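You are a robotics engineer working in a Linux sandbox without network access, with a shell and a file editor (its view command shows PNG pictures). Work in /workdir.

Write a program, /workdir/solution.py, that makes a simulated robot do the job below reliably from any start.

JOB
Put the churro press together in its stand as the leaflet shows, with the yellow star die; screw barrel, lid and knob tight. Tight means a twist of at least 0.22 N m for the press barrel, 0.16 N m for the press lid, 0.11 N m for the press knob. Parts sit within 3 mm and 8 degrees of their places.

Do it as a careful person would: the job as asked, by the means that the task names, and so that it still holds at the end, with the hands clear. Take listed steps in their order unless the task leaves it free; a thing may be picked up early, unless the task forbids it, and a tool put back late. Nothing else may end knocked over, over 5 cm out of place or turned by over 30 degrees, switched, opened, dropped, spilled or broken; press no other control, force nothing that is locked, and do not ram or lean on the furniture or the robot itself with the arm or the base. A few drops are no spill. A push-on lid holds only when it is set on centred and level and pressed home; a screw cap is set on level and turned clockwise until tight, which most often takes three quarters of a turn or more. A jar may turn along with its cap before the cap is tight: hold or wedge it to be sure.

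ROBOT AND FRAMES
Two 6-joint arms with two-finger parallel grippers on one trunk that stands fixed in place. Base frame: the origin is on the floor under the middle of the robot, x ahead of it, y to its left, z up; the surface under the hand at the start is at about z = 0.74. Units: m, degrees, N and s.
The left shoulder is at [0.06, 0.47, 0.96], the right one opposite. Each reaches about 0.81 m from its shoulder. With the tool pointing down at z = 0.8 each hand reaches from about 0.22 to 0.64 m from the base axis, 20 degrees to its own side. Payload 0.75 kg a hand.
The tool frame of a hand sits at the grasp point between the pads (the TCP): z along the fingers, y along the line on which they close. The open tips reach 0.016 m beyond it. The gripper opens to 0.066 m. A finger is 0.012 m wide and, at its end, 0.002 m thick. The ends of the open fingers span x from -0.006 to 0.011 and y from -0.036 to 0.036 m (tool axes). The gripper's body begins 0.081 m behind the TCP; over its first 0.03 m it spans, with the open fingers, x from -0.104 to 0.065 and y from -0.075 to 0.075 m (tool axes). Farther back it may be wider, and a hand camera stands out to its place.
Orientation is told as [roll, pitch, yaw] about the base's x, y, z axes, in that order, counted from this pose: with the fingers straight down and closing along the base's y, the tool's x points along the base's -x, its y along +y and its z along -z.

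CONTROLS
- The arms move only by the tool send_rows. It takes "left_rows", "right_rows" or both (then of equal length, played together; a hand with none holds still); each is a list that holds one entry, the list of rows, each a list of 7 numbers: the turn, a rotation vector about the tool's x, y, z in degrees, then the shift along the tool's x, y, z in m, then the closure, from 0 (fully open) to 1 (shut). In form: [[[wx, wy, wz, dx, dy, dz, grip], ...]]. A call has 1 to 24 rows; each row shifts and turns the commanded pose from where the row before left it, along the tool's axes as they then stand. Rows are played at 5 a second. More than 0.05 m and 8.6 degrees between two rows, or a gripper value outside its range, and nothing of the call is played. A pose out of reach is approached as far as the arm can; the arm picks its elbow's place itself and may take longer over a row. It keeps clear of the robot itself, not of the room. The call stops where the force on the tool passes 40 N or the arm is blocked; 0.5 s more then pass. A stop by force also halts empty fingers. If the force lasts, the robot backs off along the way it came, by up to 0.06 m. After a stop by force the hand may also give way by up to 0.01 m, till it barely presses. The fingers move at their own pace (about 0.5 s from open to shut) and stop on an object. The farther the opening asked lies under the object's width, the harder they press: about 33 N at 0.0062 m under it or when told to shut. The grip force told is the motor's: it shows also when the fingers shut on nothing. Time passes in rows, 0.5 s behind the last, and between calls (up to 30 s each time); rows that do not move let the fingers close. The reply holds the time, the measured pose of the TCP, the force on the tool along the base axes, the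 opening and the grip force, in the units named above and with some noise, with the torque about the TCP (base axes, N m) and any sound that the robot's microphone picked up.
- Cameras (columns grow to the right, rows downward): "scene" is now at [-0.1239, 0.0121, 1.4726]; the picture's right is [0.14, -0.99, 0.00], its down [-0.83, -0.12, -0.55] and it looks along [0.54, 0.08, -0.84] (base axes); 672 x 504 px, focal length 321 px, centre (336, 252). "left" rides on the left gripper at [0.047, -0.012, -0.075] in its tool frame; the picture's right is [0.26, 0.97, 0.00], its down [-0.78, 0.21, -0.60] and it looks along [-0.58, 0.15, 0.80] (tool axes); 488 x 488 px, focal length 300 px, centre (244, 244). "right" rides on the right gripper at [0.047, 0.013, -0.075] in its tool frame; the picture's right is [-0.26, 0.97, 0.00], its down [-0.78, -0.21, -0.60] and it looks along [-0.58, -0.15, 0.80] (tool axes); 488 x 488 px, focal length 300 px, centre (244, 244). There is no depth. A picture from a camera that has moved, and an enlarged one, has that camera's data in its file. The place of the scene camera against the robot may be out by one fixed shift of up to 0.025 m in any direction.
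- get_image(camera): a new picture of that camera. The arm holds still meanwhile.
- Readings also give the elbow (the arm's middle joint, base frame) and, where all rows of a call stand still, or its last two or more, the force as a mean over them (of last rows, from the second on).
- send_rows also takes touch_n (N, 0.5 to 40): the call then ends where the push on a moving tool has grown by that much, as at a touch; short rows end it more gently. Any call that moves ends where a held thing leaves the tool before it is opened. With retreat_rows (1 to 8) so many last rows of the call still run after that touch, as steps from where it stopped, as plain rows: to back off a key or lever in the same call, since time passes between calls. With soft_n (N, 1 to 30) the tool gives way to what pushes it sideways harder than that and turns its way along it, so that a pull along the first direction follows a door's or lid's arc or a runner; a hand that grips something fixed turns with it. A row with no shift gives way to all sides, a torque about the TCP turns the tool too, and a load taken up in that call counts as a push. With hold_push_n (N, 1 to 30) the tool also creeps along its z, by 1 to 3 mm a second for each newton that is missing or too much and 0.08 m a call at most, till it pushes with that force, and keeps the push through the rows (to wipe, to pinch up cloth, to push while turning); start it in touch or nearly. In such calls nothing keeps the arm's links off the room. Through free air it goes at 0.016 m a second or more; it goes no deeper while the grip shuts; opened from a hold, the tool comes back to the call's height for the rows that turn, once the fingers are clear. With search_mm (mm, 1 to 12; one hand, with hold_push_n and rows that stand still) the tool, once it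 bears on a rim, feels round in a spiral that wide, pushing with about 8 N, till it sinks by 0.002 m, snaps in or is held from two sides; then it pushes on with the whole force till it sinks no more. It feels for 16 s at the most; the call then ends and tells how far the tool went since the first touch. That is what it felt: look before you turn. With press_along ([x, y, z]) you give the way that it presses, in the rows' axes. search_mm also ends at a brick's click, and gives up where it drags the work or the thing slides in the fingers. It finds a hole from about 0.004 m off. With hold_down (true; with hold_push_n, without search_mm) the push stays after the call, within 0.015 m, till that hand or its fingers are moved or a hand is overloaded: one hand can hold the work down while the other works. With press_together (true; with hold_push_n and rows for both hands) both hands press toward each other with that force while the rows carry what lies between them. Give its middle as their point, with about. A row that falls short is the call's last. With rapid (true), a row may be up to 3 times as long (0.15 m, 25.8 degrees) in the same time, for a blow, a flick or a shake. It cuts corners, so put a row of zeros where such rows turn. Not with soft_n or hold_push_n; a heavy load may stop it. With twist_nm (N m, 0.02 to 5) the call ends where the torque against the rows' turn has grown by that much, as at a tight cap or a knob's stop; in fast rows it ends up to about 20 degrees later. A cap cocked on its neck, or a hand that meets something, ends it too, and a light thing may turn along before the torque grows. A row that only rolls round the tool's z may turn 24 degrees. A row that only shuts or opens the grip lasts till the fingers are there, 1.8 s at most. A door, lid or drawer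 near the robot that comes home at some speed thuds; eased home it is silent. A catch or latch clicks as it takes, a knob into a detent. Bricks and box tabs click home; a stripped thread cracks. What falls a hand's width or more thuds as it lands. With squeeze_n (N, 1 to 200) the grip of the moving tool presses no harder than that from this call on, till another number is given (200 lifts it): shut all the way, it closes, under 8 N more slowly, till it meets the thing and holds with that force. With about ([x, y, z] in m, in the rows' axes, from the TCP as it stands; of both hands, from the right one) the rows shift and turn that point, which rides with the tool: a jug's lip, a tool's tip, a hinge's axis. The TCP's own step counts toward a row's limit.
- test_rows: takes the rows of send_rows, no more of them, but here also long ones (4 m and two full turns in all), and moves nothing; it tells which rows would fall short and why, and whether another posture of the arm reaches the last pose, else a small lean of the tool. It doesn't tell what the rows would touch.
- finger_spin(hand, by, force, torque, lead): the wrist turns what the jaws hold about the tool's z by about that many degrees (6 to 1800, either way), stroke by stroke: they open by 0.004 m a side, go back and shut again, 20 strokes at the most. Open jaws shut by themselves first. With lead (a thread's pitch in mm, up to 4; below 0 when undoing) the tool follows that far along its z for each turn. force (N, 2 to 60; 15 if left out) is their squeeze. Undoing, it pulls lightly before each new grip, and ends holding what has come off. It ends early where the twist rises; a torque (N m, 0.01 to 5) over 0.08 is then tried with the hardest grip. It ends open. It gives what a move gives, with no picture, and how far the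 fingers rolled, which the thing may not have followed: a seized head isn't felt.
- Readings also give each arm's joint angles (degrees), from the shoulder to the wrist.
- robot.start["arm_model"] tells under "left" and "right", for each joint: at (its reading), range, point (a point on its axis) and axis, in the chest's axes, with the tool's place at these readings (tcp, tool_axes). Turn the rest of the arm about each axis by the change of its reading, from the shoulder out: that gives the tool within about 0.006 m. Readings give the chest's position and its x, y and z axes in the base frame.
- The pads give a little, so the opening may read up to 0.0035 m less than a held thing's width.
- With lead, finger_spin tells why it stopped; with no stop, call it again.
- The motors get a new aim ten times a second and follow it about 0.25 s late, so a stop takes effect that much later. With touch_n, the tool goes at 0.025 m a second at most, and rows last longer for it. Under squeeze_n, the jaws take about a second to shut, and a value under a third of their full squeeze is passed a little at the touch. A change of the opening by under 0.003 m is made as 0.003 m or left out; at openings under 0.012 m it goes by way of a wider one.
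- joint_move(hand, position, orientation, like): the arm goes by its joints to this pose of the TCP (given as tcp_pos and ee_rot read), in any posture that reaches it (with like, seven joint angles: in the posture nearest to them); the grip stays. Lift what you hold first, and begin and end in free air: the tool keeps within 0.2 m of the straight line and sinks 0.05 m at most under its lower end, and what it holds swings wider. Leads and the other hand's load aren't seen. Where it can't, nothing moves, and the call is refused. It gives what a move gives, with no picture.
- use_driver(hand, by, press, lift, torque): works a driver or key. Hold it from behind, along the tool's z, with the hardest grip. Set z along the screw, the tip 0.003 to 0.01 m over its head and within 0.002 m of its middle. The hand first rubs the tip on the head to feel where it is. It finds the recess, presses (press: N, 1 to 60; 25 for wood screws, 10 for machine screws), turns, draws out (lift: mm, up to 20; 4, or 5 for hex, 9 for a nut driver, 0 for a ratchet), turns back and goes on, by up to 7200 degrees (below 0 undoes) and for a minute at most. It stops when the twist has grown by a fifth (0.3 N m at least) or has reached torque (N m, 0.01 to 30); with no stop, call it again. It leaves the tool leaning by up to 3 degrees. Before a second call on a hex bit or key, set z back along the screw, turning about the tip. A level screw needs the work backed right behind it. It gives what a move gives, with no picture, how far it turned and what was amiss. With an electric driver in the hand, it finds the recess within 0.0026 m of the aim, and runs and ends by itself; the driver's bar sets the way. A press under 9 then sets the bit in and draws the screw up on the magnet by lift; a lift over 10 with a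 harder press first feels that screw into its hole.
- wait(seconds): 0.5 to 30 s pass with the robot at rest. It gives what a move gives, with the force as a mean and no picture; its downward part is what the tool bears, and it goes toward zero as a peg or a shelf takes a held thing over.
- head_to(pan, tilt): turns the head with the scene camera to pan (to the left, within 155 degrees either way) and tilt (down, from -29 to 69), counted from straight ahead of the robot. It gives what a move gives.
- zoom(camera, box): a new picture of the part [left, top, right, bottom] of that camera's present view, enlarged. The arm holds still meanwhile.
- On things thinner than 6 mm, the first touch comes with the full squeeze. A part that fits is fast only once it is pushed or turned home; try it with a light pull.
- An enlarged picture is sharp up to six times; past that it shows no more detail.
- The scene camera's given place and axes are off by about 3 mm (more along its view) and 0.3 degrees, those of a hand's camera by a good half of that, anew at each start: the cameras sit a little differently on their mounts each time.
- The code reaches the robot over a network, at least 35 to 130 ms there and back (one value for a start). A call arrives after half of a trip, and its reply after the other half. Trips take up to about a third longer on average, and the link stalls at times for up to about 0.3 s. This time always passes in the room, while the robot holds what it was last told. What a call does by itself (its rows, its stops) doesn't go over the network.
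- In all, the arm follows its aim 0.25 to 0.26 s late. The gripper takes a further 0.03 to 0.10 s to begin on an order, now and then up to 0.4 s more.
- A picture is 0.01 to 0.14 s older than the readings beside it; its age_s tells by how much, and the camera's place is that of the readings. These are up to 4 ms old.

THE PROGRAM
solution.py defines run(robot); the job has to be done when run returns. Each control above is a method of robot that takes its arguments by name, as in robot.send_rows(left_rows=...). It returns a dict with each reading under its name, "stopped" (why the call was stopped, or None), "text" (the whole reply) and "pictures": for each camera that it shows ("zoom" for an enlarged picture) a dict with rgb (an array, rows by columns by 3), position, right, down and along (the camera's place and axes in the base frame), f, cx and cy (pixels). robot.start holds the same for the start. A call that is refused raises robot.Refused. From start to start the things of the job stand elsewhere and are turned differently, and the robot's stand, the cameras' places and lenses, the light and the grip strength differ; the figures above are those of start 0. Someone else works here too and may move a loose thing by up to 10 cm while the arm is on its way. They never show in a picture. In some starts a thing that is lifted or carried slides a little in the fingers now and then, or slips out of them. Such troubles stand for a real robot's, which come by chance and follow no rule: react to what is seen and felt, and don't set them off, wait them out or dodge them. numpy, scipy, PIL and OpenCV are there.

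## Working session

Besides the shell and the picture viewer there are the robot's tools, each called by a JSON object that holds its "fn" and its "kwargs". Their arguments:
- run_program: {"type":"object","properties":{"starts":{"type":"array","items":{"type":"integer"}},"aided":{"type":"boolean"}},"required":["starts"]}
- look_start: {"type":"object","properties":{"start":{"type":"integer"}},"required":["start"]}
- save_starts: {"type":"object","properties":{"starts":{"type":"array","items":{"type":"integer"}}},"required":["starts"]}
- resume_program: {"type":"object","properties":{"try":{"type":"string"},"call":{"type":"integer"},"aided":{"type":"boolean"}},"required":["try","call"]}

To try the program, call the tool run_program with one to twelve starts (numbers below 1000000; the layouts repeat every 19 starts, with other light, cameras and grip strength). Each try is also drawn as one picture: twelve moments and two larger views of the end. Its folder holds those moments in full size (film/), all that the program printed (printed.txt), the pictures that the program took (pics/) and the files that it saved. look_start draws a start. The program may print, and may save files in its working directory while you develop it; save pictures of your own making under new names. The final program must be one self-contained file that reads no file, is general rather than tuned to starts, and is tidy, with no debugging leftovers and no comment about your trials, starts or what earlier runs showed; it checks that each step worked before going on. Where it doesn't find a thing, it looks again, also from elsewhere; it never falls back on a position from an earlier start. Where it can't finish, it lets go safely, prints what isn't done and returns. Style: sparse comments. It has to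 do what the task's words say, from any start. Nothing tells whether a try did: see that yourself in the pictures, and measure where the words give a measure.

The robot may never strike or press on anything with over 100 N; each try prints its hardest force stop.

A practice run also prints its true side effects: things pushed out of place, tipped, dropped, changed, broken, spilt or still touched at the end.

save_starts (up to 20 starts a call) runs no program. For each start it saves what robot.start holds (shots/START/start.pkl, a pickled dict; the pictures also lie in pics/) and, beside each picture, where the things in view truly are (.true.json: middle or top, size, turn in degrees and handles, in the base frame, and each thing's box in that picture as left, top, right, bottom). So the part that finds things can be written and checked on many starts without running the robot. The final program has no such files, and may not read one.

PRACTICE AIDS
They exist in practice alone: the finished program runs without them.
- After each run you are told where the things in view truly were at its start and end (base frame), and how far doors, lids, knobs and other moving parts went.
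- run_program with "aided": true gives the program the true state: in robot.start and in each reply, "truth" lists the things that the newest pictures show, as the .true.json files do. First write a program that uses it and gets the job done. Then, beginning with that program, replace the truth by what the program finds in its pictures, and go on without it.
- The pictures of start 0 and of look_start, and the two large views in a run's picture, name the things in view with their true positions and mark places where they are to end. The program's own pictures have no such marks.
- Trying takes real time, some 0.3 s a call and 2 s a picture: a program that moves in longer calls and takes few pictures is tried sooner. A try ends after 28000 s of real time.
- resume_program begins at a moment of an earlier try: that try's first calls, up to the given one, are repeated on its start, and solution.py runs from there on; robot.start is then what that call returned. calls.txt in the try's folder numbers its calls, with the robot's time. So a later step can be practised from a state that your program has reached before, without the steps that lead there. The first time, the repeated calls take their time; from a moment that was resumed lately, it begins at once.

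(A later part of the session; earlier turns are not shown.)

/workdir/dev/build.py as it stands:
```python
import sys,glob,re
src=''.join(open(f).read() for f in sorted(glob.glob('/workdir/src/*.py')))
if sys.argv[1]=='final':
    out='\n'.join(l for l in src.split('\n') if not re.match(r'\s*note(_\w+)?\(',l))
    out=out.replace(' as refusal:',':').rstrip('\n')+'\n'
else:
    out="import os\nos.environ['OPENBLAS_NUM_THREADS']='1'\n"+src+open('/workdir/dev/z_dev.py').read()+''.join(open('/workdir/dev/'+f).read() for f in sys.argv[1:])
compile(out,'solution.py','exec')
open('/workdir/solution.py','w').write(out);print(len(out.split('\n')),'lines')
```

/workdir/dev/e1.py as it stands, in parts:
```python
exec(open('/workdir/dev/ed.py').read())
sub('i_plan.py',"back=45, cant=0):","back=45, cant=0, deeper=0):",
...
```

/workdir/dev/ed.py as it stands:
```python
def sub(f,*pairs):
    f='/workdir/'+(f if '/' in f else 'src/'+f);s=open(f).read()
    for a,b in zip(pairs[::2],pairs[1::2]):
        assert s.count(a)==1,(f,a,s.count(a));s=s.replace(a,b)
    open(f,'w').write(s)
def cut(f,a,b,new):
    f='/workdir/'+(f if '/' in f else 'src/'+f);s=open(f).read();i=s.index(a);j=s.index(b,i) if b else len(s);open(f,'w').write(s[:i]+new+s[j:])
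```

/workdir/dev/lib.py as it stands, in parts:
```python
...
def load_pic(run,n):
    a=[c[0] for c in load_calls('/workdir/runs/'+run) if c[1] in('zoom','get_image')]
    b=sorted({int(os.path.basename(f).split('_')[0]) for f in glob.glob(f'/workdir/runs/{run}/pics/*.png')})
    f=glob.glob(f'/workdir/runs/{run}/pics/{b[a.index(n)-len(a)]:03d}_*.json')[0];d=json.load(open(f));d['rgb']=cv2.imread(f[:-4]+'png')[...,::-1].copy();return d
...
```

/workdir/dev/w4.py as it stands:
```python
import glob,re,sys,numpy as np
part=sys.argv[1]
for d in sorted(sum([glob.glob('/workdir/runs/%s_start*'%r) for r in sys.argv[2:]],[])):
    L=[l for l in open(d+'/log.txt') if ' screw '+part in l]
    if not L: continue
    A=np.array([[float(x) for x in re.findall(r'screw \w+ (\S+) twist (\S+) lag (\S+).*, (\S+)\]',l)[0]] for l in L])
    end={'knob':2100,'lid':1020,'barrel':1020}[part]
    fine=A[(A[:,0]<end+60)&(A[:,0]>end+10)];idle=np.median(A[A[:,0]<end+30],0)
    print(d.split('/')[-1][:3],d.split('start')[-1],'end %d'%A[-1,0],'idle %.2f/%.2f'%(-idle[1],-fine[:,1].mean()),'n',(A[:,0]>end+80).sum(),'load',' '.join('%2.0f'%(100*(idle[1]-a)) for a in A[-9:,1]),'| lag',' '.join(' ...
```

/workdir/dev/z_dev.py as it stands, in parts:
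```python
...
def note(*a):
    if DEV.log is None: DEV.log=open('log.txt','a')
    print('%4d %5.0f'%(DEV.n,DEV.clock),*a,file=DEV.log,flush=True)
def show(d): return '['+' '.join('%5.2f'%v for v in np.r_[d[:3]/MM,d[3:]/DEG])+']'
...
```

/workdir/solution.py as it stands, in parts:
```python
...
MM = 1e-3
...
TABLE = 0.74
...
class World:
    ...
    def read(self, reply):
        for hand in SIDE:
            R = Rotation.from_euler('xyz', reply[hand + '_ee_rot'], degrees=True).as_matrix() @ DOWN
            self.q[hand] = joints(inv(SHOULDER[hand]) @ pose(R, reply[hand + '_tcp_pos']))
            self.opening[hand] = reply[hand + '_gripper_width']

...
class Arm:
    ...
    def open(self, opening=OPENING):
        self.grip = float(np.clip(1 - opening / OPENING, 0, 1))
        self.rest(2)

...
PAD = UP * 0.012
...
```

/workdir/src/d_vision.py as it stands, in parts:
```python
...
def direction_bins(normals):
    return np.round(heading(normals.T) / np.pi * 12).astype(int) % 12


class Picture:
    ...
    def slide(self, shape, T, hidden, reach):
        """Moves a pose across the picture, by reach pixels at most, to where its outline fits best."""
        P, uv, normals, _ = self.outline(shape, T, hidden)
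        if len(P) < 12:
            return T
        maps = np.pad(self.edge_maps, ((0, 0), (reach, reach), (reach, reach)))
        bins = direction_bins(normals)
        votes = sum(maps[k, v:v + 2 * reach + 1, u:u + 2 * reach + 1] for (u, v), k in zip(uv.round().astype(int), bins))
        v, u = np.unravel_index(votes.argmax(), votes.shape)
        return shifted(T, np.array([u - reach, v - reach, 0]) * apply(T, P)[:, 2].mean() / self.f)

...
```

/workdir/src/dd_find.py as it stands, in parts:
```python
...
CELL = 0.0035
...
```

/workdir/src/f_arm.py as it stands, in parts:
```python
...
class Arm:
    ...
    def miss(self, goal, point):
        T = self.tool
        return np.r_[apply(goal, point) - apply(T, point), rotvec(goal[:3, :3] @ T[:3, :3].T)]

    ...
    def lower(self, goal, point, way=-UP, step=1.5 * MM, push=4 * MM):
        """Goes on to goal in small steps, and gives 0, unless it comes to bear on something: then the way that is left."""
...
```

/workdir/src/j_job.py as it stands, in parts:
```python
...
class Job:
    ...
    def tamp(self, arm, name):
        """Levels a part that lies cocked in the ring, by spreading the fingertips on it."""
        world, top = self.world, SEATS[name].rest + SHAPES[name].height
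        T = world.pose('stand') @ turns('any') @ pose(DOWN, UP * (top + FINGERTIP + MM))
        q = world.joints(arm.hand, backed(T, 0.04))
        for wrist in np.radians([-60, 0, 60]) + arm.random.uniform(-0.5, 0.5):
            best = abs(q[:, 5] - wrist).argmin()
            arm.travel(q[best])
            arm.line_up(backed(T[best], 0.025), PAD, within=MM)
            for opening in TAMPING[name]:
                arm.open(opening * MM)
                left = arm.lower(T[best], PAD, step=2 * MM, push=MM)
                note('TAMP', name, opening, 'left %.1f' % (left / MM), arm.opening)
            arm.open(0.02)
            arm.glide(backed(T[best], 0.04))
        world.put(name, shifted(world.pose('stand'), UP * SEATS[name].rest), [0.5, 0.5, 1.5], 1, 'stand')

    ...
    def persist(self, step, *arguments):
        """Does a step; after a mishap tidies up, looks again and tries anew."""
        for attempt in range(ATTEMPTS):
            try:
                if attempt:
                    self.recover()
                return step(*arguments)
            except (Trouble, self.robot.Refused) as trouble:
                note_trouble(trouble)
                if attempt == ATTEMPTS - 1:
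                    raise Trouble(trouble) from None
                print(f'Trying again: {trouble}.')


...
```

```bash
cd /workdir && awk 'length>120{print FILENAME": "FNR": "length": "$0}' solution.py; grep -n -i -E "note|truth|debug|open\(.*['\"]|pickle|os\." solution.py | grep -v "arm.open\|self.open" ; python3 - <<'E'
import ast,builtins,re
s=open('solution.py').read();t=ast.parse(s)
# unused definitions / unused locals / undefined names
names=[n.id for n in ast.walk(t) if isinstance(n,ast.Name) and isinstance(n.ctx,ast.Load)]+[n.attr for n in ast.walk(t) if isinstance(n,ast.Attribute) and isinstance(n.ctx,ast.Load)]
for n in ast.walk(t):
    if isinstance(n,(ast.FunctionDef,ast.ClassDef)) and n.name not in names and not n.name.startswith('__'): print('unused def',n.name)
    if isinstance(n,ast.Attribute) and isinstance(n.ctx,ast.Store) and n.attr not in names: print('unused attr',n.attr)
    if isinstance(n,(ast.Import,ast.ImportFrom)):
        for a in n.names:
            if (a.asname or a.name) not in names: print('unused import',a.name)
    if isinstance(n,ast.FunctionDef):
        ld={m.id for m in ast.walk(n) if isinstance(m,ast.Name) and isinstance(m.ctx,ast.Load)}
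        st={m.id for m in ast.walk(n) if isinstance(m,ast.Name) and isinstance(m.ctx,ast.Store)}|{a.arg for a in n.args.args}
        if st-ld-{'_','self'}: print('unused local',n.name,st-ld-{'_','self'})
top={m.id for n in t.body if isinstance(n,ast.Assign) for x in n.targets for m in ast.walk(x) if isinstance(m,ast.Name)}
print('unused globals',top-set(names))
import symtable
def walk(tb):
    for sy in tb.get_symbols():
        if sy.is_global() and sy.is_referenced(): yield sy.get_name()
    for c in tb.get_children(): yield from walk(c)
g={};exec(compile(s,'s','exec'),g)
print('undefined',{n for n in walk(symtable.symtable(s,'s','exec')) if n not in g and not hasattr(builtins,n)})
E
cat dev/z_dev.py | sed -n 1,19p; sed -n 34,60p dev/z_dev.py
```

```text
solution.py: 476: 121:         votes = sum(maps[k, v:v + 2 * reach + 1, u:u + 2 * reach + 1] for (u, v), k in zip(uv.round().astype(int), bins))
solution.py: 520: 123: GRID = np.stack(np.meshgrid(np.arange(0.16, 0.95, CELL), np.arange(-0.75, 0.9, CELL), [TABLE], indexing='ij'), -1)[:, :, 0]
solution.py: 1079: 122:         """Puts a point of the tool on a line through its goal. Runs at it anew each time, so that friction acts alike."""
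solution.py: 1103: 123:         """Goes on to goal in small steps, and gives 0, unless it comes to bear on something: then the way that is left."""
1275:        """Notes for a while where a thing was sought in vain, lest something that only looks like it mislead again."""
1881:        """Screws as far as the wrist goes; tells whether the thread is tight. Notes its free twist in idle."""
unused local tamp {'left'}
unused globals set()
undefined {'thick', 's', 'grip', 'height', 'z', 'name', 'x', 'aside', 'cant', 'y', 'T', 'xs', 'tilts', 'along', 'tilt', 'onto', 'heights', 'hand'}
# ---- development aids
import os, pickle, json, time, sys, traceback
np.set_printoptions(precision=2, suppress=True, linewidth=200)
cv2.setNumThreads(1)
NAMES={'stand':'press stand','ring':'nozzle ring','die':'star die','seal':'sealing ring','barrel':'press barrel','piston':'press piston','lid':'press lid','bar':'handle bar','knob':'press knob'}
class DEV: n=0; clock=0; truth={}; log=None; shots=0; drop=0
def note(*a):
    if DEV.log is None: DEV.log=open('log.txt','a')
    print('%4d %5.0f'%(DEV.n,DEV.clock),*a,file=DEV.log,flush=True)
def show(d): return '['+' '.join('%5.2f'%v for v in np.r_[d[:3]/MM,d[3:]/DEG])+']'
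def where(T): return '(%.1f %.1f %.1f lean %.1f yaw %.0f)'%(*(T[:3,3]/MM),lean(T)/DEG,heading(T[:3,0])/DEG)
def extra_text(r):
    return ' | '.join(l for l in r['text'].split('\n') if not l.startswith(('clock','left_','right_','chest','head pan')))
def overlay(picture,name,T,hidden,img=None,col=(0,255,255)):
    if img is None: img=picture.rgb.copy()
    for p in picture.outline(SHAPES[name],T,hidden)[1]: cv2.circle(img,tuple(np.round(p*16).astype(int).tolist()),12,col,-1,cv2.LINE_AA,4)
    return img
def save_img(tag,img):
    os.makedirs('fit',exist_ok=True);cv2.imwrite('fit/%04d_%s.jpg'%(DEV.n,tag),img[...,::-1],[1,88])
            DEV.n+=1
            if name=='send_rows' and DEV.drop:
                key=[a for a in k if a.endswith('_rows')][0];rows=[list(x) for x in k[key][0]];m=max(2,int(len(rows)*DEV.drop));DEV.drop=0
                rows=rows[:m];rows[-1][6]=rows[-2][6]=DEV.gape;s._r.send_rows(**{key:[rows]});DEV.n+=1
                r=dict(s._r.send_rows(**{key:[[[0,0,0,0,0,0,DEV.gape]]*2+[[0,0,0,0,0,0,1]]*5]}),stopped='DEV drop')
            else: r=getattr(s._r,name)(**k)
            s.see(r)
            pickle.dump((DEV.n,name,k,{a:b for a,b in r.items() if a not in('pictures','truth')}),open('calls.pkl','ab'))
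            x=extra_text(r) if 'clock' in r else ''
            if 'ound' in x or 'heard' in x: note('SOUND',x)
            return r
        return f
    def __reduce__(s): return (int,())
def truth(name):
    t=DEV.truth.get(NAMES.get(name,name))
    return t and 'TRUE@%d %s y%d t%s'%(t['n'],t['centre'],t['yaw'],t['tilt'])
def true_pose(name):
    t=DEV.truth[NAMES.get(name,name)]
    return pose(rz(t['yaw']*DEG),[*t['centre'][:2],t['centre'][2]-t['size'][2]/2])
def start_number(): return int(os.getcwd().split('start')[-1].split('_')[0])
def truth_world(world):
    for t in json.load(open([f for f in __import__('glob').glob('/workdir/shots/%d/pics/*scene*.true.json'%(start_number()%19))][0]))['things']: DEV.truth.setdefault(t['name'],dict(t,n=0))
    for n in NAMES:
        if n=='stand': world.put(n,pose(true_pose(n)[:3,:3],[*true_pose(n)[:2,3],TABLE]),[5,5,.1],[.05,.05,2])
        else: world.put(n,true_pose(n),5,8 if n=='die' else 1)
    for n in('nozzle tray','barrel tray'): world.fixtures[n]=(Shape().solid(rectangle(260,200),0,5.5).solid(rectangle(260,200),0,18,rectangle(250,190)),true_pose(n))
    T=true_pose('nozzle tray')
```

View /workdir/runs/048_start198/film.png

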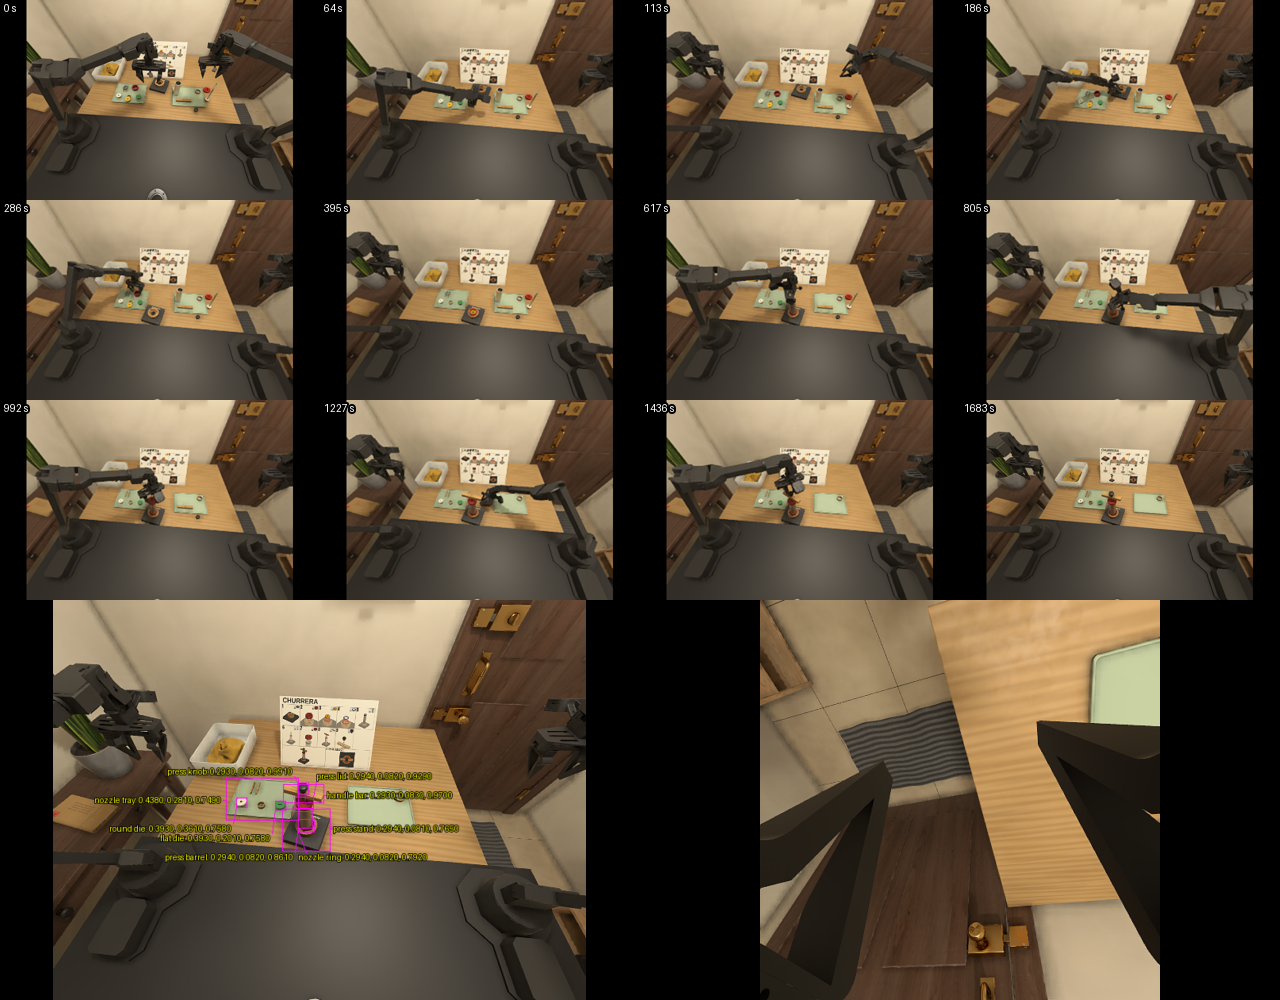

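```bash
cd /workdir && grep -l Traceback runs/0[34]*/log.txt; export OPENBLAS_NUM_THREADS=1; for p in knob lid barrel; do python3 dev/w4.py $p 048 | cut -c1-160; done
```

```text
runs/037_start142/log.txt
runs/038_start136/log.txt
048 190 end 2260 idle 0.05/0.05 n 18 load 11 11 16  7 16 14 17 15 13 | lag  3 10 13 15 15 Fz 28
048 191 end 2226 idle 0.06/0.05 n 10 load 13 13 19 11 12 12 15 19 18 | lag  8  8 12 15 11 Fz 24
048 195 end 2235 idle 0.04/0.02 n 12 load 13  8  9 14 17 17  8 16 19 | lag 12 17  6 15 16 Fz 28
048 198 end 2223 idle 0.04/0.05 n 9 load  1  3 10 10 15 12 13 14 20 | lag  6  9  8  9 11 Fz 25
048 199 end 2225 idle 0.05/0.06 n 10 load 12 20 19 10 11 17 14 19 22 | lag  8 10  9 12  9 Fz 23
048 200 end 2221 idle 0.06/0.06 n 10 load 16 18 15 16 14 15 18 18 12 | lag 10 11 13 11 15 Fz 24
048 203 end 2207 idle 0.04/0.04 n 6 load  2  9 12 11 11 19 15 16 16 | lag  4 11  2  7  6 Fz 27
048 205 end 2262 idle 0.06/0.07 n 17 load 13 10 10 13 16  8 13 19 16 | lag  6  4  5  8  9 Fz 20
048 206 end 2219 idle 0.05/0.03 n 9 load  9 13  6  7 13 23 15 13 12 | lag 10 10 10  9 12 Fz 24
048 207 end 2224 idle 0.04/0.03 n 10 load 10 16 20 20 12 12 16 22 16 | lag 12  7 11 13 13 Fz 24
048 208 end 2223 idle 0.06/0.05 n 10 load 15 18 15 20 15 16 17 16 18 | lag 14  7 10 10 13 Fz 24
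048 190 end 1081 idle 0.07/0.21 n 0 load 21 23 19 23 26 28 27 27 31 | lag  9  7  3 10  6 Fz 2
048 191 end 1082 idle 0.08/0.20 n 0 load 20 21 28 18 22 26 27 22 34 | lag  9  7 14  8 16 Fz 4
048 195 end 1082 idle 0.07/0.25 n 0 load 28 26 25 28 28 28 29 28 31 | lag  8  6  7  4  9 Fz 3
048 198 end 1086 idle 0.04/0.17 n 0 load 24 19 25 27 28 27 30 27 30 | lag 10 14 12 11 11 Fz 4
048 199 end 1082 idle 0.06/0.15 n 0 load  9 12 16 31 27 20 33 22 34 | lag 14  4 17  9 14 Fz 4
048 200 end 1087 idle 0.10/0.16 n 0 load 22 22 19 23 29 24 27 28 29 | lag 11  7 14 14 11 Fz 6
048 203 end 1081 idle 0.05/0.19 n 0 load 24 17 28 26 22 25 26 30 30 | lag  7 11  6  6  5 Fz 12
048 205 end 1156 idle 0.08/0.08 n 17 load 18 18 19 23 23 21 28 24 29 | lag 14 17 15 12 17 Fz 5
048 206 end 1092 idle 0.05/0.18 n 0 load 26 22 21 25 26 29 28 24 45 | lag 13 14 12 11 25 Fz 8
048 207 end 1083 idle 0.03/0.15 n 0 load 20 23 20 22 25 24 23 36 34 | lag  4  4  7 14 14 Fz 6
048 208 end 1077 idle 0.06/0.15 n 0 load -1  1  0  3  8 13 23 32 31 | lag  2  6  7  9  4 Fz 5
048 190 end 1109 idle 0.08/0.10 n 5 load  1 11 13  3 24 27 35 41 35 | lag 16 21 23 24 24 Fz 3
048 191 end 1118 idle 0.07/0.05 n 10 load 18 20 14 15  9 24 25 35 45 | lag  9 11 14 25 23 Fz 1
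048 195 end 1099 idle 0.02/0.06 n 0 load  9  5  2  4 24 27 36 41 32 | lag 11 13 20 22 18 Fz 6
048 198 end 1100 idle 0.04/0.08 n 0 load  3  4  4  1 21 33 36 32 40 | lag  9 15 24 23 27 Fz 3
048 199 end 1094 idle 0.06/0.03 n 0 load -4  2 -4 -2  3 22 42 34 38 | lag  2 17 26 26 26 Fz 1
048 200 end 1094 idle 0.08/0.10 n 0 load -1  1  3  5 23 29 40 35 42 | lag 14 16 23 25 25 Fz 3
048 203 end 1107 idle 0.06/0.02 n 4 load 26 24 20 17  3  3 46 47 46 | lag -3 -4 27 27 29 Fz 4
048 205 end 1100 idle 0.10/0.11 n 0 load -1 -7 -1 -5 17 30 30 42 46 | lag 11 21 19 29 32 Fz 9
048 206 end 1092 idle 0.06/0.09 n 0 load  2  0 -4 14 19 25 38 28 40 | lag  9 12 20 22 31 Fz 7
048 207 end 1092 idle 0.04/0.04 n 0 load  6  0 -4 -2  1  9 32 44 42 | lag  0  4 20 24 28 Fz 6
048 208 end 1092 idle 0.08/0.09 n 0 load  1  0  4 19 16 27 41 34 51 | lag  7 17 23 27 29 Fz 7
```

```bash
cd /workdir && python3 - <<'E'
exec(open('dev/ed.py').read())
sub('d_vision.py','''        bins = direction_bins(normals)
        votes = sum(maps[k, v:v + 2 * reach + 1, u:u + 2 * reach + 1] for (u, v), k in zip(uv.round().astype(int), bins))
''','''        bins, span = direction_bins(normals), 2 * reach + 1
        votes = sum(maps[k, v:v + span, u:u + span] for (u, v), k in zip(uv.round().astype(int), bins))
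''')
sub('dd_find.py',"GRID = np.stack(np.meshgrid(np.arange(0.16, 0.95, CELL), np.arange(-0.75, 0.9, CELL), [TABLE], indexing='ij'), -1)[:, :, 0]",
"GRID = np.dstack(np.meshgrid(np.arange(0.16, 0.95, CELL), np.arange(-0.75, 0.9, CELL), [TABLE], indexing='ij'))")
sub('f_arm.py','Puts a point of the tool on a line through its goal. Runs at it anew each time, so that friction acts alike.','Puts a point of the tool on a line through its goal, with a run-up each time so that friction acts alike.',
'Goes on to goal in small steps, and gives 0, unless it comes to bear on something: then the way that is left.','Goes on to goal in small steps. Gives the way that is left if it comes to bear on something, else 0.')
sub('j_job.py','''                left = arm.lower(T[best], PAD, step=2 * MM, push=MM)
                note('TAMP', name, opening, 'left %.1f' % (left / MM), arm.opening)
''','''                arm.lower(T[best], PAD, step=2 * MM, push=MM)
                note('TAMP', name, opening, show(arm.miss(T[best], PAD)), arm.opening)
''',
'''        """Does a step; after a mishap tidies up, looks again and tries anew."""
''','''        """Does a step; after a mishap, or a picture that makes no sense, tidies up, looks again and tries anew."""
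''',
'except (Trouble, self.robot.Refused) as trouble:','except (Trouble, self.robot.Refused, LookupError, ValueError) as trouble:')
import numpy as np
a=np.meshgrid(np.arange(0.16, 0.95, .0035), np.arange(-0.75, 0.9, .0035), [.74], indexing='ij');print((np.dstack(a)==np.stack(a,-1)[:,:,0]).all())
E
python3 dev/build.py final && awk 'length>120' solution.py && cp solution.py dev/final_v1.py && cp -r src dev/src_old13 && sed -n '/^def search/,/^# -.*world/p' solution.py
```

```text
True
2019 lines
def search(picture, world, camera, name, area):
    """The best fit of a thing anywhere in an area of the table, or None."""
    C, hidden, shape = world.pose(camera), world.screen(camera, [name]), world.laden(name)
    area = area & picture.inside(picture.pixels(apply(inv(C), GRID))) & ~covered(world, camera, HEAVY, 0.035)
    others, stand = {other for other in world.loose() if (other in TRAYS) == (name in TRAYS)}, {'stand'}
    area &= ~ndimage.binary_fill_holes(distances(world, others - stand, 0.012) < 0.01)
    area &= distances(world, others & stand, 0.04) > (-0.01 if name == 'seal' else 0.01)
    spots = GRID[area] + np.outer(distances(world, others & stand, 0.012)[area] < 0, UP * 0.021)
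    blind = covered(world, camera, HEAVY)[area] * (name not in HEAVY)
    doubt = ([4, 4, 1 if name in TRAYS else 15], [0.3, 0.3, 3]) if name in HEAVY else (5, 3)
    # From close by, any two straight edges look like the middle of a long part.
    fits, least = [(0.0, None)], 0.64 * (name in TALL and camera in SIDE)

    def attempt(T):
        fit = picture.fit(shape, inv(C) @ T, hidden, covariance(*doubt, T[:3, :3]), (7, 5, 4, 3, 2, 2))
        worth = fit.score * fit.share ** 0.25 - (lean(T) > 0.2) * (0.02 if shape.size > 0.05 else 0.12)
        if (worth > max(fits[-1][0], LOOKS[name].score) and fit.score * fit.share > least
                and shows_colour(picture, name, fit.T, hidden)):
            fits.append((worth, fit))
        return worth

    for tilt in np.radians(LOOKS[name].tilts):
        poses = sorted(likely_poses(picture, C, name, tilt, spots, blind), key=attempt) if fits[-1][0] < 0.76 else []
        # The edge of its shadow may draw a fit away from a thing.
        for T, step in product(poses[:-3:-1], [*circle(3, 0), *circle(6.5, 0)]):
            if not tilt and fits[-1][0] < 0.7:
                attempt(shifted(T, step))
    if name == 'barrel' and len(fits) > 1:
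        T = C @ fits[-1][1].T
        for end_for_end in (pose(), pose(rx(np.pi), 2 * shape.middle)):
            for step in circle(3, 0):
                attempt(shifted(T @ end_for_end, step))
    return fits[-1][1]


# ------------------------------------------------------------- world model
```

{"fn": "run_program", "kwargs": {"starts": [209,211,212,213,215,216,219,220,221,223,224,225]}}

```text
start 209: the program ran to its end; ended at 1643 s after 1199 calls; force stops 1, the hardest at 40 N; side effects: none; picture: runs/049_start209/film.png
truly, at the start (base frame, m): press stand middle [0.506, 0.087, 0.765], turned 68.0 degrees; nozzle ring middle [0.483, 0.27, 0.758], turned -90.0 degrees; star die middle [0.496, 0.436, 0.759], turned 73.0 degrees; sealing ring middle [0.483, 0.38, 0.756], turned -90.0 degrees; press piston middle [0.445, -0.316, 0.838], turned -177.0 degrees; handle bar middle [0.388, -0.11, 0.754], turned -90.0 degrees; press barrel middle [0.488, -0.065, 0.811], turned -90.0 degrees; press lid middle [0.483, -0.15, 0.757], turned -90.0 degrees; press knob middle [0.551, -0.167, 0.753], turned -34.0 degrees; flat die middle [0.393, 0.25, 0.758], turned -90.0 degrees; barrel tray middle [0.438, -0.15, 0.749], turned -90.0 degrees; nozzle tray middle [0.438, 0.33, 0.749], turned -90.0 degrees; round die middle [0.393, 0.41, 0.758], turned -90.0 degrees
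truly, at the end (base frame, m): press stand middle [0.3, 0.117, 0.765], turned 69.0 degrees; nozzle ring middle [0.3, 0.117, 0.792], turned -174.0 degrees; press piston middle [0.3, 0.117, 0.89], turned -50.0 degrees; handle bar middle [0.301, 0.117, 0.97], turned 69.0 degrees; press barrel middle [0.3, 0.117, 0.861], turned 56.0 degrees; press lid middle [0.3, 0.117, 0.929], turned 114.0 degrees; press knob middle [0.3, 0.117, 0.991], turned -97.0 degrees; round die middle [0.393, 0.41, 0.758], turned -90.0 degrees; nozzle tray middle [0.438, 0.33, 0.749], turned -90.0 degrees; flat die middle [0.393, 0.25, 0.758], turned -90.0 degrees
Trying again: the left arm was stopped.
The press is assembled.

start 211: the program ran to its end; ended at 1498 s after 1093 calls; force stops 0; side effects: none; picture: runs/049_start211/film.png
truly, at the start (base frame, m): press stand middle [0.484, -0.013, 0.765], turned -95.0 degrees; nozzle ring middle [0.475, 0.132, 0.758], turned 82.0 degrees; star die middle [0.311, 0.27, 0.749], turned 45.0 degrees; sealing ring middle [0.483, 0.28, 0.756], turned -90.0 degrees; press piston middle [0.529, -0.418, 0.838], turned 57.0 degrees; handle bar middle [0.388, -0.21, 0.754], turned -90.0 degrees; press barrel middle [0.445, -0.16, 0.811], turned -32.0 degrees; press lid middle [0.421, -0.437, 0.751], turned 103.0 degrees; press knob middle [0.327, -0.32, 0.753], turned 85.0 degrees; flat die middle [0.393, 0.15, 0.758], turned -90.0 degrees; nozzle tray middle [0.438, 0.23, 0.749], turned -90.0 degrees; barrel tray middle [0.438, -0.25, 0.749], turned -90.0 degrees; round die middle [0.393, 0.31, 0.758], turned -90.0 degrees; churro press leaflet middle [0.735, -0.02, 0.873], turned -96.0 degrees
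truly, at the end (base frame, m): press stand middle [0.297, -0.038, 0.765], turned -96.0 degrees; nozzle ring middle [0.297, -0.038, 0.792], turned 144.0 degrees; star die middle [0.298, -0.038, 0.783], turned -89.0 degrees; sealing ring middle [0.297, -0.038, 0.794], turned -83.0 degrees; handle bar middle [0.298, -0.038, 0.97], turned -95.0 degrees; press barrel middle [0.297, -0.038, 0.861], turned 118.0 degrees; press lid middle [0.297, -0.038, 0.929], turned -32.0 degrees; press knob middle [0.298, -0.038, 0.991], turned 27.0 degrees; round die middle [0.393, 0.311, 0.758], turned -90.0 degrees; barrel tray middle [0.438, -0.25, 0.749], turned -90.0 degrees
The press is assembled.

start 212: the program ran to its end; ended at 1392 s after 1039 calls; force stops 0; side effects: none; picture: runs/049_start212/film.png
truly, at the start (base frame, m): press stand middle [0.329, -0.011, 0.765], turned -3.0 degrees; nozzle ring middle [0.452, 0.164, 0.758], turned 47.0 degrees; star die middle [0.343, 0.23, 0.758], turned -90.0 degrees; sealing ring middle [0.433, 0.28, 0.756], turned -90.0 degrees; press piston middle [0.424, -0.428, 0.838], turned -12.0 degrees; handle bar middle [0.338, -0.21, 0.754], turned -90.0 degrees; press barrel middle [0.444, -0.146, 0.811], turned -69.0 degrees; press lid middle [0.292, -0.417, 0.751], turned 98.0 degrees; press knob middle [0.479, -0.425, 0.753], turned -166.0 degrees; flat die middle [0.343, 0.15, 0.758], turned -90.0 degrees; barrel tray middle [0.388, -0.25, 0.749], turned -90.0 degrees; nozzle tray middle [0.388, 0.23, 0.749], turned -90.0 degrees; round die middle [0.343, 0.31, 0.758], turned -90.0 degrees; churro press leaflet middle [0.687, -0.044, 0.873], turned -93.0 degrees
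truly, at the end (base frame, m): press stand middle [0.292, -0.052, 0.765], turned -3.0 degrees; nozzle ring middle [0.292, -0.052, 0.792], turned -4.0 degrees; press piston middle [0.292, -0.052, 0.89], turned -136.0 degrees; handle bar middle [0.291, -0.053, 0.97], turned -3.0 degrees; press barrel middle [0.292, -0.052, 0.861], turned 82.0 degrees; press lid middle [0.292, -0.052, 0.929], turned -72.0 degrees; press knob middle [0.292, -0.052, 0.991], turned -128.0 degrees; round die middle [0.341, 0.311, 0.758], turned -90.0 degrees; barrel tray middle [0.388, -0.255, 0.749], turned -89.0 degrees; nozzle tray middle [0.385, 0.231, 0.749], turned -90.0 degrees
The press is assembled.

start 213: the program ran to its end; ended at 1536 s after 1195 calls; force stops 0; side effects: none; picture: runs/049_start213/film.png
truly, at the start (base frame, m): press stand middle [0.377, 0.08, 0.765], turned -173.0 degrees; nozzle ring middle [0.503, 0.302, 0.758], turned 176.0 degrees; star die middle [0.31, 0.349, 0.749], turned 72.0 degrees; sealing ring middle [0.483, 0.38, 0.756], turned -90.0 degrees; press piston middle [0.521, -0.327, 0.838], turned 138.0 degrees; handle bar middle [0.383, -0.084, 0.754], turned 107.0 degrees; press barrel middle [0.491, -0.061, 0.811], turned -90.0 degrees; press lid middle [0.487, -0.146, 0.757], turned -90.0 degrees; press knob middle [0.347, -0.331, 0.753], turned 36.0 degrees; barrel tray middle [0.442, -0.146, 0.749], turned -90.0 degrees; flat die middle [0.393, 0.25, 0.758], turned -90.0 degrees; churro press leaflet middle [0.731, -0.008, 0.873], turned -105.0 degrees; nozzle tray middle [0.438, 0.33, 0.749], turned -90.0 degrees
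truly, at the end (base frame, m): press stand middle [0.307, 0.106, 0.765], turned -154.0 degrees; nozzle ring middle [0.307, 0.106, 0.792], turned 143.0 degrees; star die middle [0.306, 0.106, 0.783], turned 2.0 degrees; handle bar middle [0.307, 0.107, 0.97], turned -154.0 degrees; press barrel middle [0.307, 0.106, 0.861], turned 60.0 degrees; press lid middle [0.307, 0.106, 0.929], turned 103.0 degrees; press knob middle [0.306, 0.107, 0.991], turned 38.0 degrees; round die middle [0.393, 0.41, 0.758], turned -90.0 degrees; nozzle tray middle [0.438, 0.33, 0.749], turned -90.0 degrees; flat die middle [0.393, 0.25, 0.758], turned -90.0 degrees
Trying again: the stand is not where it was.
The press is assembled.

start 215: the program ran to its end; ended at 1558 s after 1232 calls; force stops 0; side effects: none; picture: runs/049_start215/film.png
truly, at the start (base frame, m): press stand middle [0.519, 0.055, 0.765], turned 96.0 degrees; nozzle ring middle [0.475, 0.249, 0.758], turned 8.0 degrees; star die middle [0.325, 0.312, 0.75], turned 151.0 degrees; sealing ring middle [0.483, 0.33, 0.756], turned -90.0 degrees; press piston middle [0.505, -0.371, 0.838], turned -98.0 degrees; handle bar middle [0.388, -0.152, 0.754], turned -93.0 degrees; press barrel middle [0.491, -0.113, 0.811], turned -93.0 degrees; press lid middle [0.467, -0.216, 0.757], turned -22.0 degrees; press knob middle [0.427, -0.382, 0.753], turned -90.0 degrees; flat die middle [0.393, 0.2, 0.758], turned -90.0 degrees; barrel tray middle [0.436, -0.195, 0.749], turned -93.0 degrees; nozzle tray middle [0.438, 0.28, 0.749], turned -90.0 degrees; round die middle [0.393, 0.36, 0.758], turned -90.0 degrees; churro press leaflet middle [0.732, 0.04, 0.873], turned -86.0 degrees
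truly, at the end (base frame, m): press stand middle [0.289, 0.075, 0.765], turned 98.0 degrees; nozzle ring middle [0.289, 0.075, 0.792], turned -24.0 degrees; star die middle [0.289, 0.075, 0.783], turned -175.0 degrees; handle bar middle [0.29, 0.075, 0.97], turned 99.0 degrees; press barrel middle [0.289, 0.075, 0.861], turned 23.0 degrees; press lid middle [0.289, 0.075, 0.929], turned 160.0 degrees; press knob middle [0.29, 0.075, 0.991], turned 93.0 degrees; round die middle [0.394, 0.367, 0.758], turned -90.0 degrees; nozzle tray middle [0.439, 0.288, 0.749], turned -91.0 degrees; flat die middle [0.393, 0.207, 0.758], turned -90.0 degrees
The press is assembled.

start 216: the program ran to its end; ended at 1717 s after 1286 calls; force stops 0; side effects: none; picture: runs/049_start216/film.png
truly, at the start (base frame, m): press stand middle [0.294, 0.042, 0.765], turned -76.0 degrees; nozzle ring middle [0.383, 0.22, 0.758], turned -90.0 degrees; star die middle [0.254, 0.284, 0.755], turned -82.0 degrees; sealing ring middle [0.383, 0.33, 0.756], turned -90.0 degrees; press piston middle [0.217, -0.378, 0.838], turned -133.0 degrees; handle bar middle [0.288, -0.16, 0.754], turned -90.0 degrees; press barrel middle [0.402, -0.172, 0.768], turned 79.0 degrees; press lid middle [0.424, -0.384, 0.751], turned 105.0 degrees; press knob middle [0.227, -0.297, 0.753], turned -85.0 degrees; flat die middle [0.293, 0.2, 0.758], turned -90.0 degrees; churro press leaflet middle [0.637, 0.028, 0.873], turned -92.0 degrees; barrel tray middle [0.338, -0.2, 0.749], turned -90.0 degrees; nozzle tray middle [0.338, 0.28, 0.749], turned -90.0 degrees; round die middle [0.293, 0.36, 0.758], turned -90.0 degrees
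truly, at the end (base frame, m): press stand middle [0.294, 0.042, 0.765], turned -76.0 degrees; nozzle ring middle [0.294, 0.042, 0.792], turned -138.0 degrees; handle bar middle [0.294, 0.042, 0.97], turned 104.0 degrees; press barrel middle [0.294, 0.042, 0.861], turned 49.0 degrees; press lid middle [0.294, 0.042, 0.929], turned 169.0 degrees; press knob middle [0.294, 0.042, 0.991], turned 22.0 degrees; round die middle [0.293, 0.36, 0.758], turned -90.0 degrees; nozzle tray middle [0.338, 0.28, 0.749], turned -90.0 degrees; yellow t-shirt middle [0.591, 0.518, 0.777], its own corners (two of the hem, then the upper outer ends) [[0.588, 0.522, 0.769], [0.597, 0.513, 0.746], [0.613, 0.587, 0.746], [0.602, 0.438, 0.766]], the middle of its top edge [0.653, 0.522, 0.75], 21% lying open; flat die middle [0.293, 0.2, 0.758], turned -90.0 degrees; white wash basket middle [0.598, 0.525, 0.78], turned 0.0 degrees; barrel tray middle [0.338, -0.2, 0.749], turned -90.0 degrees
truly, parts that move: front door knob turns from 0 (shut) to 55 (open) degrees: -0 at the start, -0 to -0 on the way, -0 at the end; front door latch bolt slides from 0 (shut) to 13 (open) mm: -0 at the start, -0 to -0 on the way, -0 at the end
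Trying again: the barrel is not where it was.
Trying again: the knob is not where it was.
Trying again: the knob is out of reach.
The press is assembled.

start 219: the program ran to its end; ended at 1452 s after 1113 calls; force stops 0; side effects: none; picture: runs/049_start219/film.png
truly, at the start (base frame, m): press stand middle [0.341, 0.147, 0.765], turned -69.0 degrees; nozzle ring middle [0.383, 0.32, 0.758], turned -90.0 degrees; star die middle [0.293, 0.38, 0.758], turned -90.0 degrees; sealing ring middle [0.383, 0.43, 0.756], turned -90.0 degrees; press piston middle [0.208, -0.12, 0.838], turned -11.0 degrees; handle bar middle [0.226, 0.018, 0.748], turned -89.0 degrees; press barrel middle [0.317, -0.009, 0.768], turned 172.0 degrees; press lid middle [0.383, -0.1, 0.757], turned -90.0 degrees; press knob middle [0.42, -0.216, 0.759], turned 155.0 degrees; barrel tray middle [0.338, -0.1, 0.749], turned -90.0 degrees; flat die middle [0.293, 0.3, 0.758], turned -90.0 degrees; nozzle tray middle [0.338, 0.38, 0.749], turned -90.0 degrees; churro press leaflet middle [0.638, 0.14, 0.873], turned -90.0 degrees; round die middle [0.293, 0.46, 0.758], turned -90.0 degrees
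truly, at the end (base frame, m): press stand middle [0.341, 0.147, 0.765], turned -69.0 degrees; nozzle ring middle [0.341, 0.147, 0.792], turned -131.0 degrees; handle bar middle [0.341, 0.147, 0.97], turned 111.0 degrees; press barrel middle [0.341, 0.147, 0.861], turned 114.0 degrees; press lid middle [0.341, 0.147, 0.929], turned 67.0 degrees; press knob middle [0.34, 0.148, 0.991], turned -160.0 degrees; round die middle [0.293, 0.46, 0.758], turned -90.0 degrees; nozzle tray middle [0.338, 0.381, 0.749], turned -90.0 degrees; flat die middle [0.293, 0.3, 0.758], turned -90.0 degrees; yellow t-shirt middle [0.591, 0.618, 0.777], its own corners (two of the hem, then the upper outer ends) [[0.588, 0.622, 0.769], [0.597, 0.613, 0.746], [0.612, 0.687, 0.746], [0.602, 0.538, 0.766]], the middle of its top edge [0.653, 0.622, 0.75], 21% lying open
The press is assembled.

start 220: the program ran to its end; ended at 1669 s after 1277 calls; force stops 0; side effects: none; picture: runs/049_start220/film.png
truly, at the start (base frame, m): press stand middle [0.577, 0.028, 0.765], turned 80.0 degrees; nozzle ring middle [0.533, 0.22, 0.758], turned -90.0 degrees; star die middle [0.375, 0.299, 0.75], turned 126.0 degrees; sealing ring middle [0.533, 0.33, 0.756], turned -90.0 degrees; press piston middle [0.581, -0.374, 0.838], turned 49.0 degrees; handle bar middle [0.438, -0.16, 0.754], turned -90.0 degrees; press barrel middle [0.56, -0.107, 0.811], turned -117.0 degrees; press lid middle [0.51, -0.233, 0.757], turned 108.0 degrees; press knob middle [0.362, -0.275, 0.753], turned -176.0 degrees; flat die middle [0.443, 0.2, 0.758], turned -90.0 degrees; barrel tray middle [0.488, -0.2, 0.749], turned -90.0 degrees
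truly, at the end (base frame, m): press stand middle [0.337, 0.079, 0.765], turned 85.0 degrees; nozzle ring middle [0.337, 0.079, 0.792], turned -157.0 degrees; star die middle [0.337, 0.078, 0.783], turned 143.0 degrees; sealing ring middle [0.337, 0.078, 0.794], turned -160.0 degrees; handle bar middle [0.336, 0.078, 0.97], turned 85.0 degrees; press barrel middle [0.337, 0.079, 0.861], turned -12.0 degrees; press lid middle [0.337, 0.079, 0.929], turned -29.0 degrees; press knob middle [0.337, 0.078, 0.991], turned 132.0 degrees; round die middle [0.443, 0.361, 0.758], turned -90.0 degrees; nozzle tray middle [0.489, 0.281, 0.749], turned -90.0 degrees
Trying again: the left arm was stopped.
The press is assembled.

start 221: the program ran to its end; ended at 1523 s after 1116 calls; force stops 1, the hardest at 40 N; side effects: none; picture: runs/049_start221/film.png
truly, at the start (base frame, m): press stand middle [0.43, -0.002, 0.765], turned -179.0 degrees; nozzle ring middle [0.504, 0.17, 0.758], turned 177.0 degrees; star die middle [0.418, 0.237, 0.756], turned 114.0 degrees; sealing ring middle [0.533, 0.28, 0.756], turned -90.0 degrees; press piston middle [0.535, -0.262, 0.844], turned -174.0 degrees; handle bar middle [0.438, -0.21, 0.754], turned -90.0 degrees; press barrel middle [0.538, -0.165, 0.811], turned -90.0 degrees; press lid middle [0.553, -0.408, 0.751], turned 26.0 degrees; press knob middle [0.41, -0.318, 0.759], turned 151.0 degrees; barrel tray middle [0.488, -0.25, 0.749], turned -90.0 degrees; flat die middle [0.443, 0.15, 0.758], turned -90.0 degrees; nozzle tray middle [0.488, 0.23, 0.749], turned -90.0 degrees; round die middle [0.443, 0.31, 0.758], turned -90.0 degrees
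truly, at the end (base frame, m): press stand middle [0.324, -0.039, 0.765], turned -177.0 degrees; nozzle ring middle [0.324, -0.039, 0.792], turned 3.0 degrees; star die middle [0.324, -0.039, 0.783], turned -42.0 degrees; sealing ring middle [0.324, -0.039, 0.794], turned -35.0 degrees; handle bar middle [0.325, -0.039, 0.97], turned 3.0 degrees; press barrel middle [0.324, -0.039, 0.861], turned 130.0 degrees; press lid middle [0.324, -0.039, 0.929], turned 170.0 degrees; press knob middle [0.324, -0.04, 0.991], turned -178.0 degrees; round die middle [0.443, 0.31, 0.758], turned -90.0 degrees
Trying again: the right arm was stopped.
The press is assembled.

start 223: the program ran to its end; ended at 1531 s after 1112 calls; force stops 0; side effects: none; picture: runs/049_start223/film.png
truly, at the start (base frame, m): press stand middle [0.474, -0.012, 0.765], turned 92.0 degrees; nozzle ring middle [0.426, 0.169, 0.758], turned -91.0 degrees; star die middle [0.404, 0.343, 0.755], turned -2.0 degrees; sealing ring middle [0.428, 0.279, 0.756], turned -91.0 degrees; press piston middle [0.269, -0.294, 0.838], turned 43.0 degrees; handle bar middle [0.338, -0.21, 0.754], turned -90.0 degrees; press barrel middle [0.443, -0.181, 0.811], turned 83.0 degrees; press lid middle [0.454, -0.273, 0.757], turned -171.0 degrees; press knob middle [0.359, -0.416, 0.753], turned 118.0 degrees; flat die middle [0.336, 0.15, 0.758], turned -91.0 degrees; barrel tray middle [0.388, -0.25, 0.749], turned -90.0 degrees; nozzle tray middle [0.382, 0.23, 0.749], turned -91.0 degrees; round die middle [0.338, 0.31, 0.758], turned -91.0 degrees; churro press leaflet middle [0.683, -0.021, 0.873], turned -88.0 degrees
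truly, at the end (base frame, m): press stand middle [0.285, -0.038, 0.765], turned 91.0 degrees; nozzle ring middle [0.284, -0.039, 0.792], turned -30.0 degrees; star die middle [0.284, -0.039, 0.783], turned 25.0 degrees; sealing ring middle [0.284, -0.039, 0.794], turned -65.0 degrees; press piston middle [0.284, -0.039, 0.89], turned -124.0 degrees; handle bar middle [0.285, -0.038, 0.97], turned 91.0 degrees; press barrel middle [0.284, -0.039, 0.861], turned -134.0 degrees; press lid middle [0.284, -0.039, 0.929], turned 28.0 degrees; press knob middle [0.284, -0.039, 0.991], turned 111.0 degrees; round die middle [0.34, 0.313, 0.758], turned -91.0 degrees; barrel tray middle [0.388, -0.25, 0.749], turned -90.0 degrees; nozzle tray middle [0.385, 0.234, 0.749], turned -91.0 degrees
The press is assembled.

start 224: the program ran to its end; ended at 1582 s after 1166 calls; force stops 0; side effects: none; picture: runs/049_start224/film.png
truly, at the start (base frame, m): press stand middle [0.504, 0.001, 0.765], turned -81.0 degrees; nozzle ring middle [0.494, 0.212, 0.758], turned 95.0 degrees; star die middle [0.385, 0.23, 0.758], turned -90.0 degrees; sealing ring middle [0.475, 0.279, 0.756], turned -90.0 degrees; press piston middle [0.51, -0.423, 0.838], turned 179.0 degrees; handle bar middle [0.388, -0.21, 0.754], turned -90.0 degrees; press barrel middle [0.469, -0.173, 0.768], turned -148.0 degrees; press lid middle [0.371, -0.432, 0.751], turned -16.0 degrees; press knob middle [0.278, -0.313, 0.753], turned 152.0 degrees; flat die middle [0.384, 0.15, 0.758], turned -90.0 degrees; nozzle tray middle [0.43, 0.229, 0.749], turned -90.0 degrees; barrel tray middle [0.438, -0.25, 0.749], turned -90.0 degrees; round die middle [0.385, 0.31, 0.758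], turned -90.0 degrees; churro press leaflet middle [0.733, -0.069, 0.873], turned -98.0 degrees
truly, at the end (base frame, m): press stand middle [0.291, -0.049, 0.765], turned -80.0 degrees; nozzle ring middle [0.291, -0.05, 0.792], turned 39.0 degrees; press piston middle [0.291, -0.049, 0.89], turned 52.0 degrees; handle bar middle [0.29, -0.049, 0.97], turned -80.0 degrees; press barrel middle [0.291, -0.05, 0.861], turned -92.0 degrees; press lid middle [0.291, -0.05, 0.929], turned -159.0 degrees; press knob middle [0.291, -0.049, 0.991], turned 157.0 degrees; round die middle [0.385, 0.311, 0.758], turned -90.0 degrees; barrel tray middle [0.438, -0.25, 0.749], turned -90.0 degrees; nozzle tray middle [0.43, 0.231, 0.749], turned -90.0 degrees
The press is assembled.

start 225: the program ran to its end; ended at 1576 s after 1182 calls; force stops 0; side effects: none; picture: runs/049_start225/film.png
truly, at the start (base frame, m): press stand middle [0.46, 0.046, 0.765], turned -88.0 degrees; nozzle ring middle [0.476, 0.254, 0.758], turned -1.0 degrees; star die middle [0.322, 0.311, 0.75], turned -53.0 degrees; sealing ring middle [0.482, 0.326, 0.756], turned -90.0 degrees; press piston middle [0.517, -0.383, 0.838], turned -6.0 degrees; handle bar middle [0.402, -0.166, 0.754], turned 50.0 degrees; press barrel middle [0.491, -0.17, 0.768], turned 95.0 degrees; press lid middle [0.412, -0.386, 0.751], turned -123.0 degrees; press knob middle [0.494, -0.248, 0.759], turned -110.0 degrees; barrel tray middle [0.438, -0.2, 0.749], turned -90.0 degrees; flat die middle [0.393, 0.196, 0.758], turned -90.0 degrees; nozzle tray middle [0.437, 0.276, 0.749], turned -90.0 degrees; round die middle [0.392, 0.356, 0.758], turned -90.0 degrees
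truly, at the end (base frame, m): press stand middle [0.287, 0.078, 0.765], turned -88.0 degrees; nozzle ring middle [0.287, 0.078, 0.792], turned 29.0 degrees; star die middle [0.287, 0.079, 0.783], turned -25.0 degrees; handle bar middle [0.287, 0.079, 0.97], turned -88.0 degrees; press barrel middle [0.287, 0.078, 0.861], turned 5.0 degrees; press lid middle [0.287, 0.078, 0.929], turned -49.0 degrees; press knob middle [0.287, 0.079, 0.991], turned 164.0 degrees; round die middle [0.393, 0.361, 0.758], turned -91.0 degrees; nozzle tray middle [0.437, 0.281, 0.749], turned -91.0 degrees; flat die middle [0.392, 0.201, 0.758], turned -90.0 degrees
The press is assembled.
```

```bash
cd /workdir && cmp solution.py dev/final_v1.py && echo same && ls runs/049_start220 && ls runs/049_start220/pics | wc -l && ls runs/049_start220/pics | head -5 && sed -n '400,403p' runs/049_start220/calls.txt | cut -c1-400; for s in 209 220 221; do echo "== $s"; grep -n -i -E "stop|left the tool|joint_move" runs/049_start$s/calls.txt | cut -c1-260 | head -5; done
```

```text
same
calls.txt
film
film.png
pics
printed.txt
solution.py
494
000_left.json
000_left.png
000_right.json
000_right.png
000_scene.json
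400 573.6 s send_rows
401 576.1 s send_rows
402 578.3 s send_rows
403 579.5 s send_rows
== 209
1:1 0.8 s joint_move
3:3 5.1 s joint_move
1097:1097 1512.9 s joint_move
== 220
1:1 0.8 s joint_move
3:3 5.5 s joint_move
90:90 190.5 s joint_move
== 221
1:1 0.8 s joint_move
3:3 5.5 s joint_move
1029:1029 1407.2 s joint_move
```

```bash
cd /workdir && export OPENBLAS_NUM_THREADS=1 && cat > dev/w9.py <<'E'
import cv2,numpy as np,glob,sys,json
tiles=[];ends=[]
for d in sorted(glob.glob(f'/workdir/runs/{sys.argv[1]}_start*')):
    best=None;fs=sorted(glob.glob(d+'/pics/*.png'))
    for f in fs[:170]:
        im=cv2.imread(f)
        if im.shape[0]!=im.shape[1]: continue
        h,s,v=cv2.split(cv2.cvtColor(cv2.blur(im,(3,3)),cv2.COLOR_BGR2HSV))
        b=(h>98)&(h<125)&(s>60)&(v>20);y=(h>19)&(h<31)&(s>185)&(v>70);r=((h<7)|(h>172))&(s>110)&(v>30)
        if min(b.sum(),y.sum())>1500 and r.sum()>8000: best=f
    for L,f in((tiles,best),(ends,[f for f in fs if cv2.imread(f).shape[1]==672][-1])):
        im=cv2.imread(f);m=(im.shape[1]-im.shape[0])//2;im=cv2.resize(im[:,m:m+im.shape[0]],(300,300),interpolation=cv2.INTER_AREA)
        cv2.putText(im,d.split('start')[1]+' '+f.split('/')[-1][:3],(4,18),0,.6,(255,255,0),2);L.append(im)
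T=tiles+ends
cv2.imwrite('/tmp/chk.png',np.vstack([np.hstack(T[i:i+6]) for i in range(0,len(T),6)]))
E
python3 dev/w9.py 049
```

```text
[ WARN:0@6.387] global loadsave.cpp:275 findDecoder imread_(''): can't open/read file: check file path/integrity
Traceback (most recent call last):
  File "/workdir/dev/w9.py", line 12, in <module>
    im=cv2.imread(f);m=(im.shape[1]-im.shape[0])//2;im=cv2.resize(im[:,m:m+im.shape[0]],(300,300),interpolation=cv2.INTER_AREA)
                        ^^^^^^^^
AttributeError: 'NoneType' object has no attribute 'shape'
```

View /tmp/chk.png

```text
The path /tmp/chk.png does not exist. Please provide a valid path.
```

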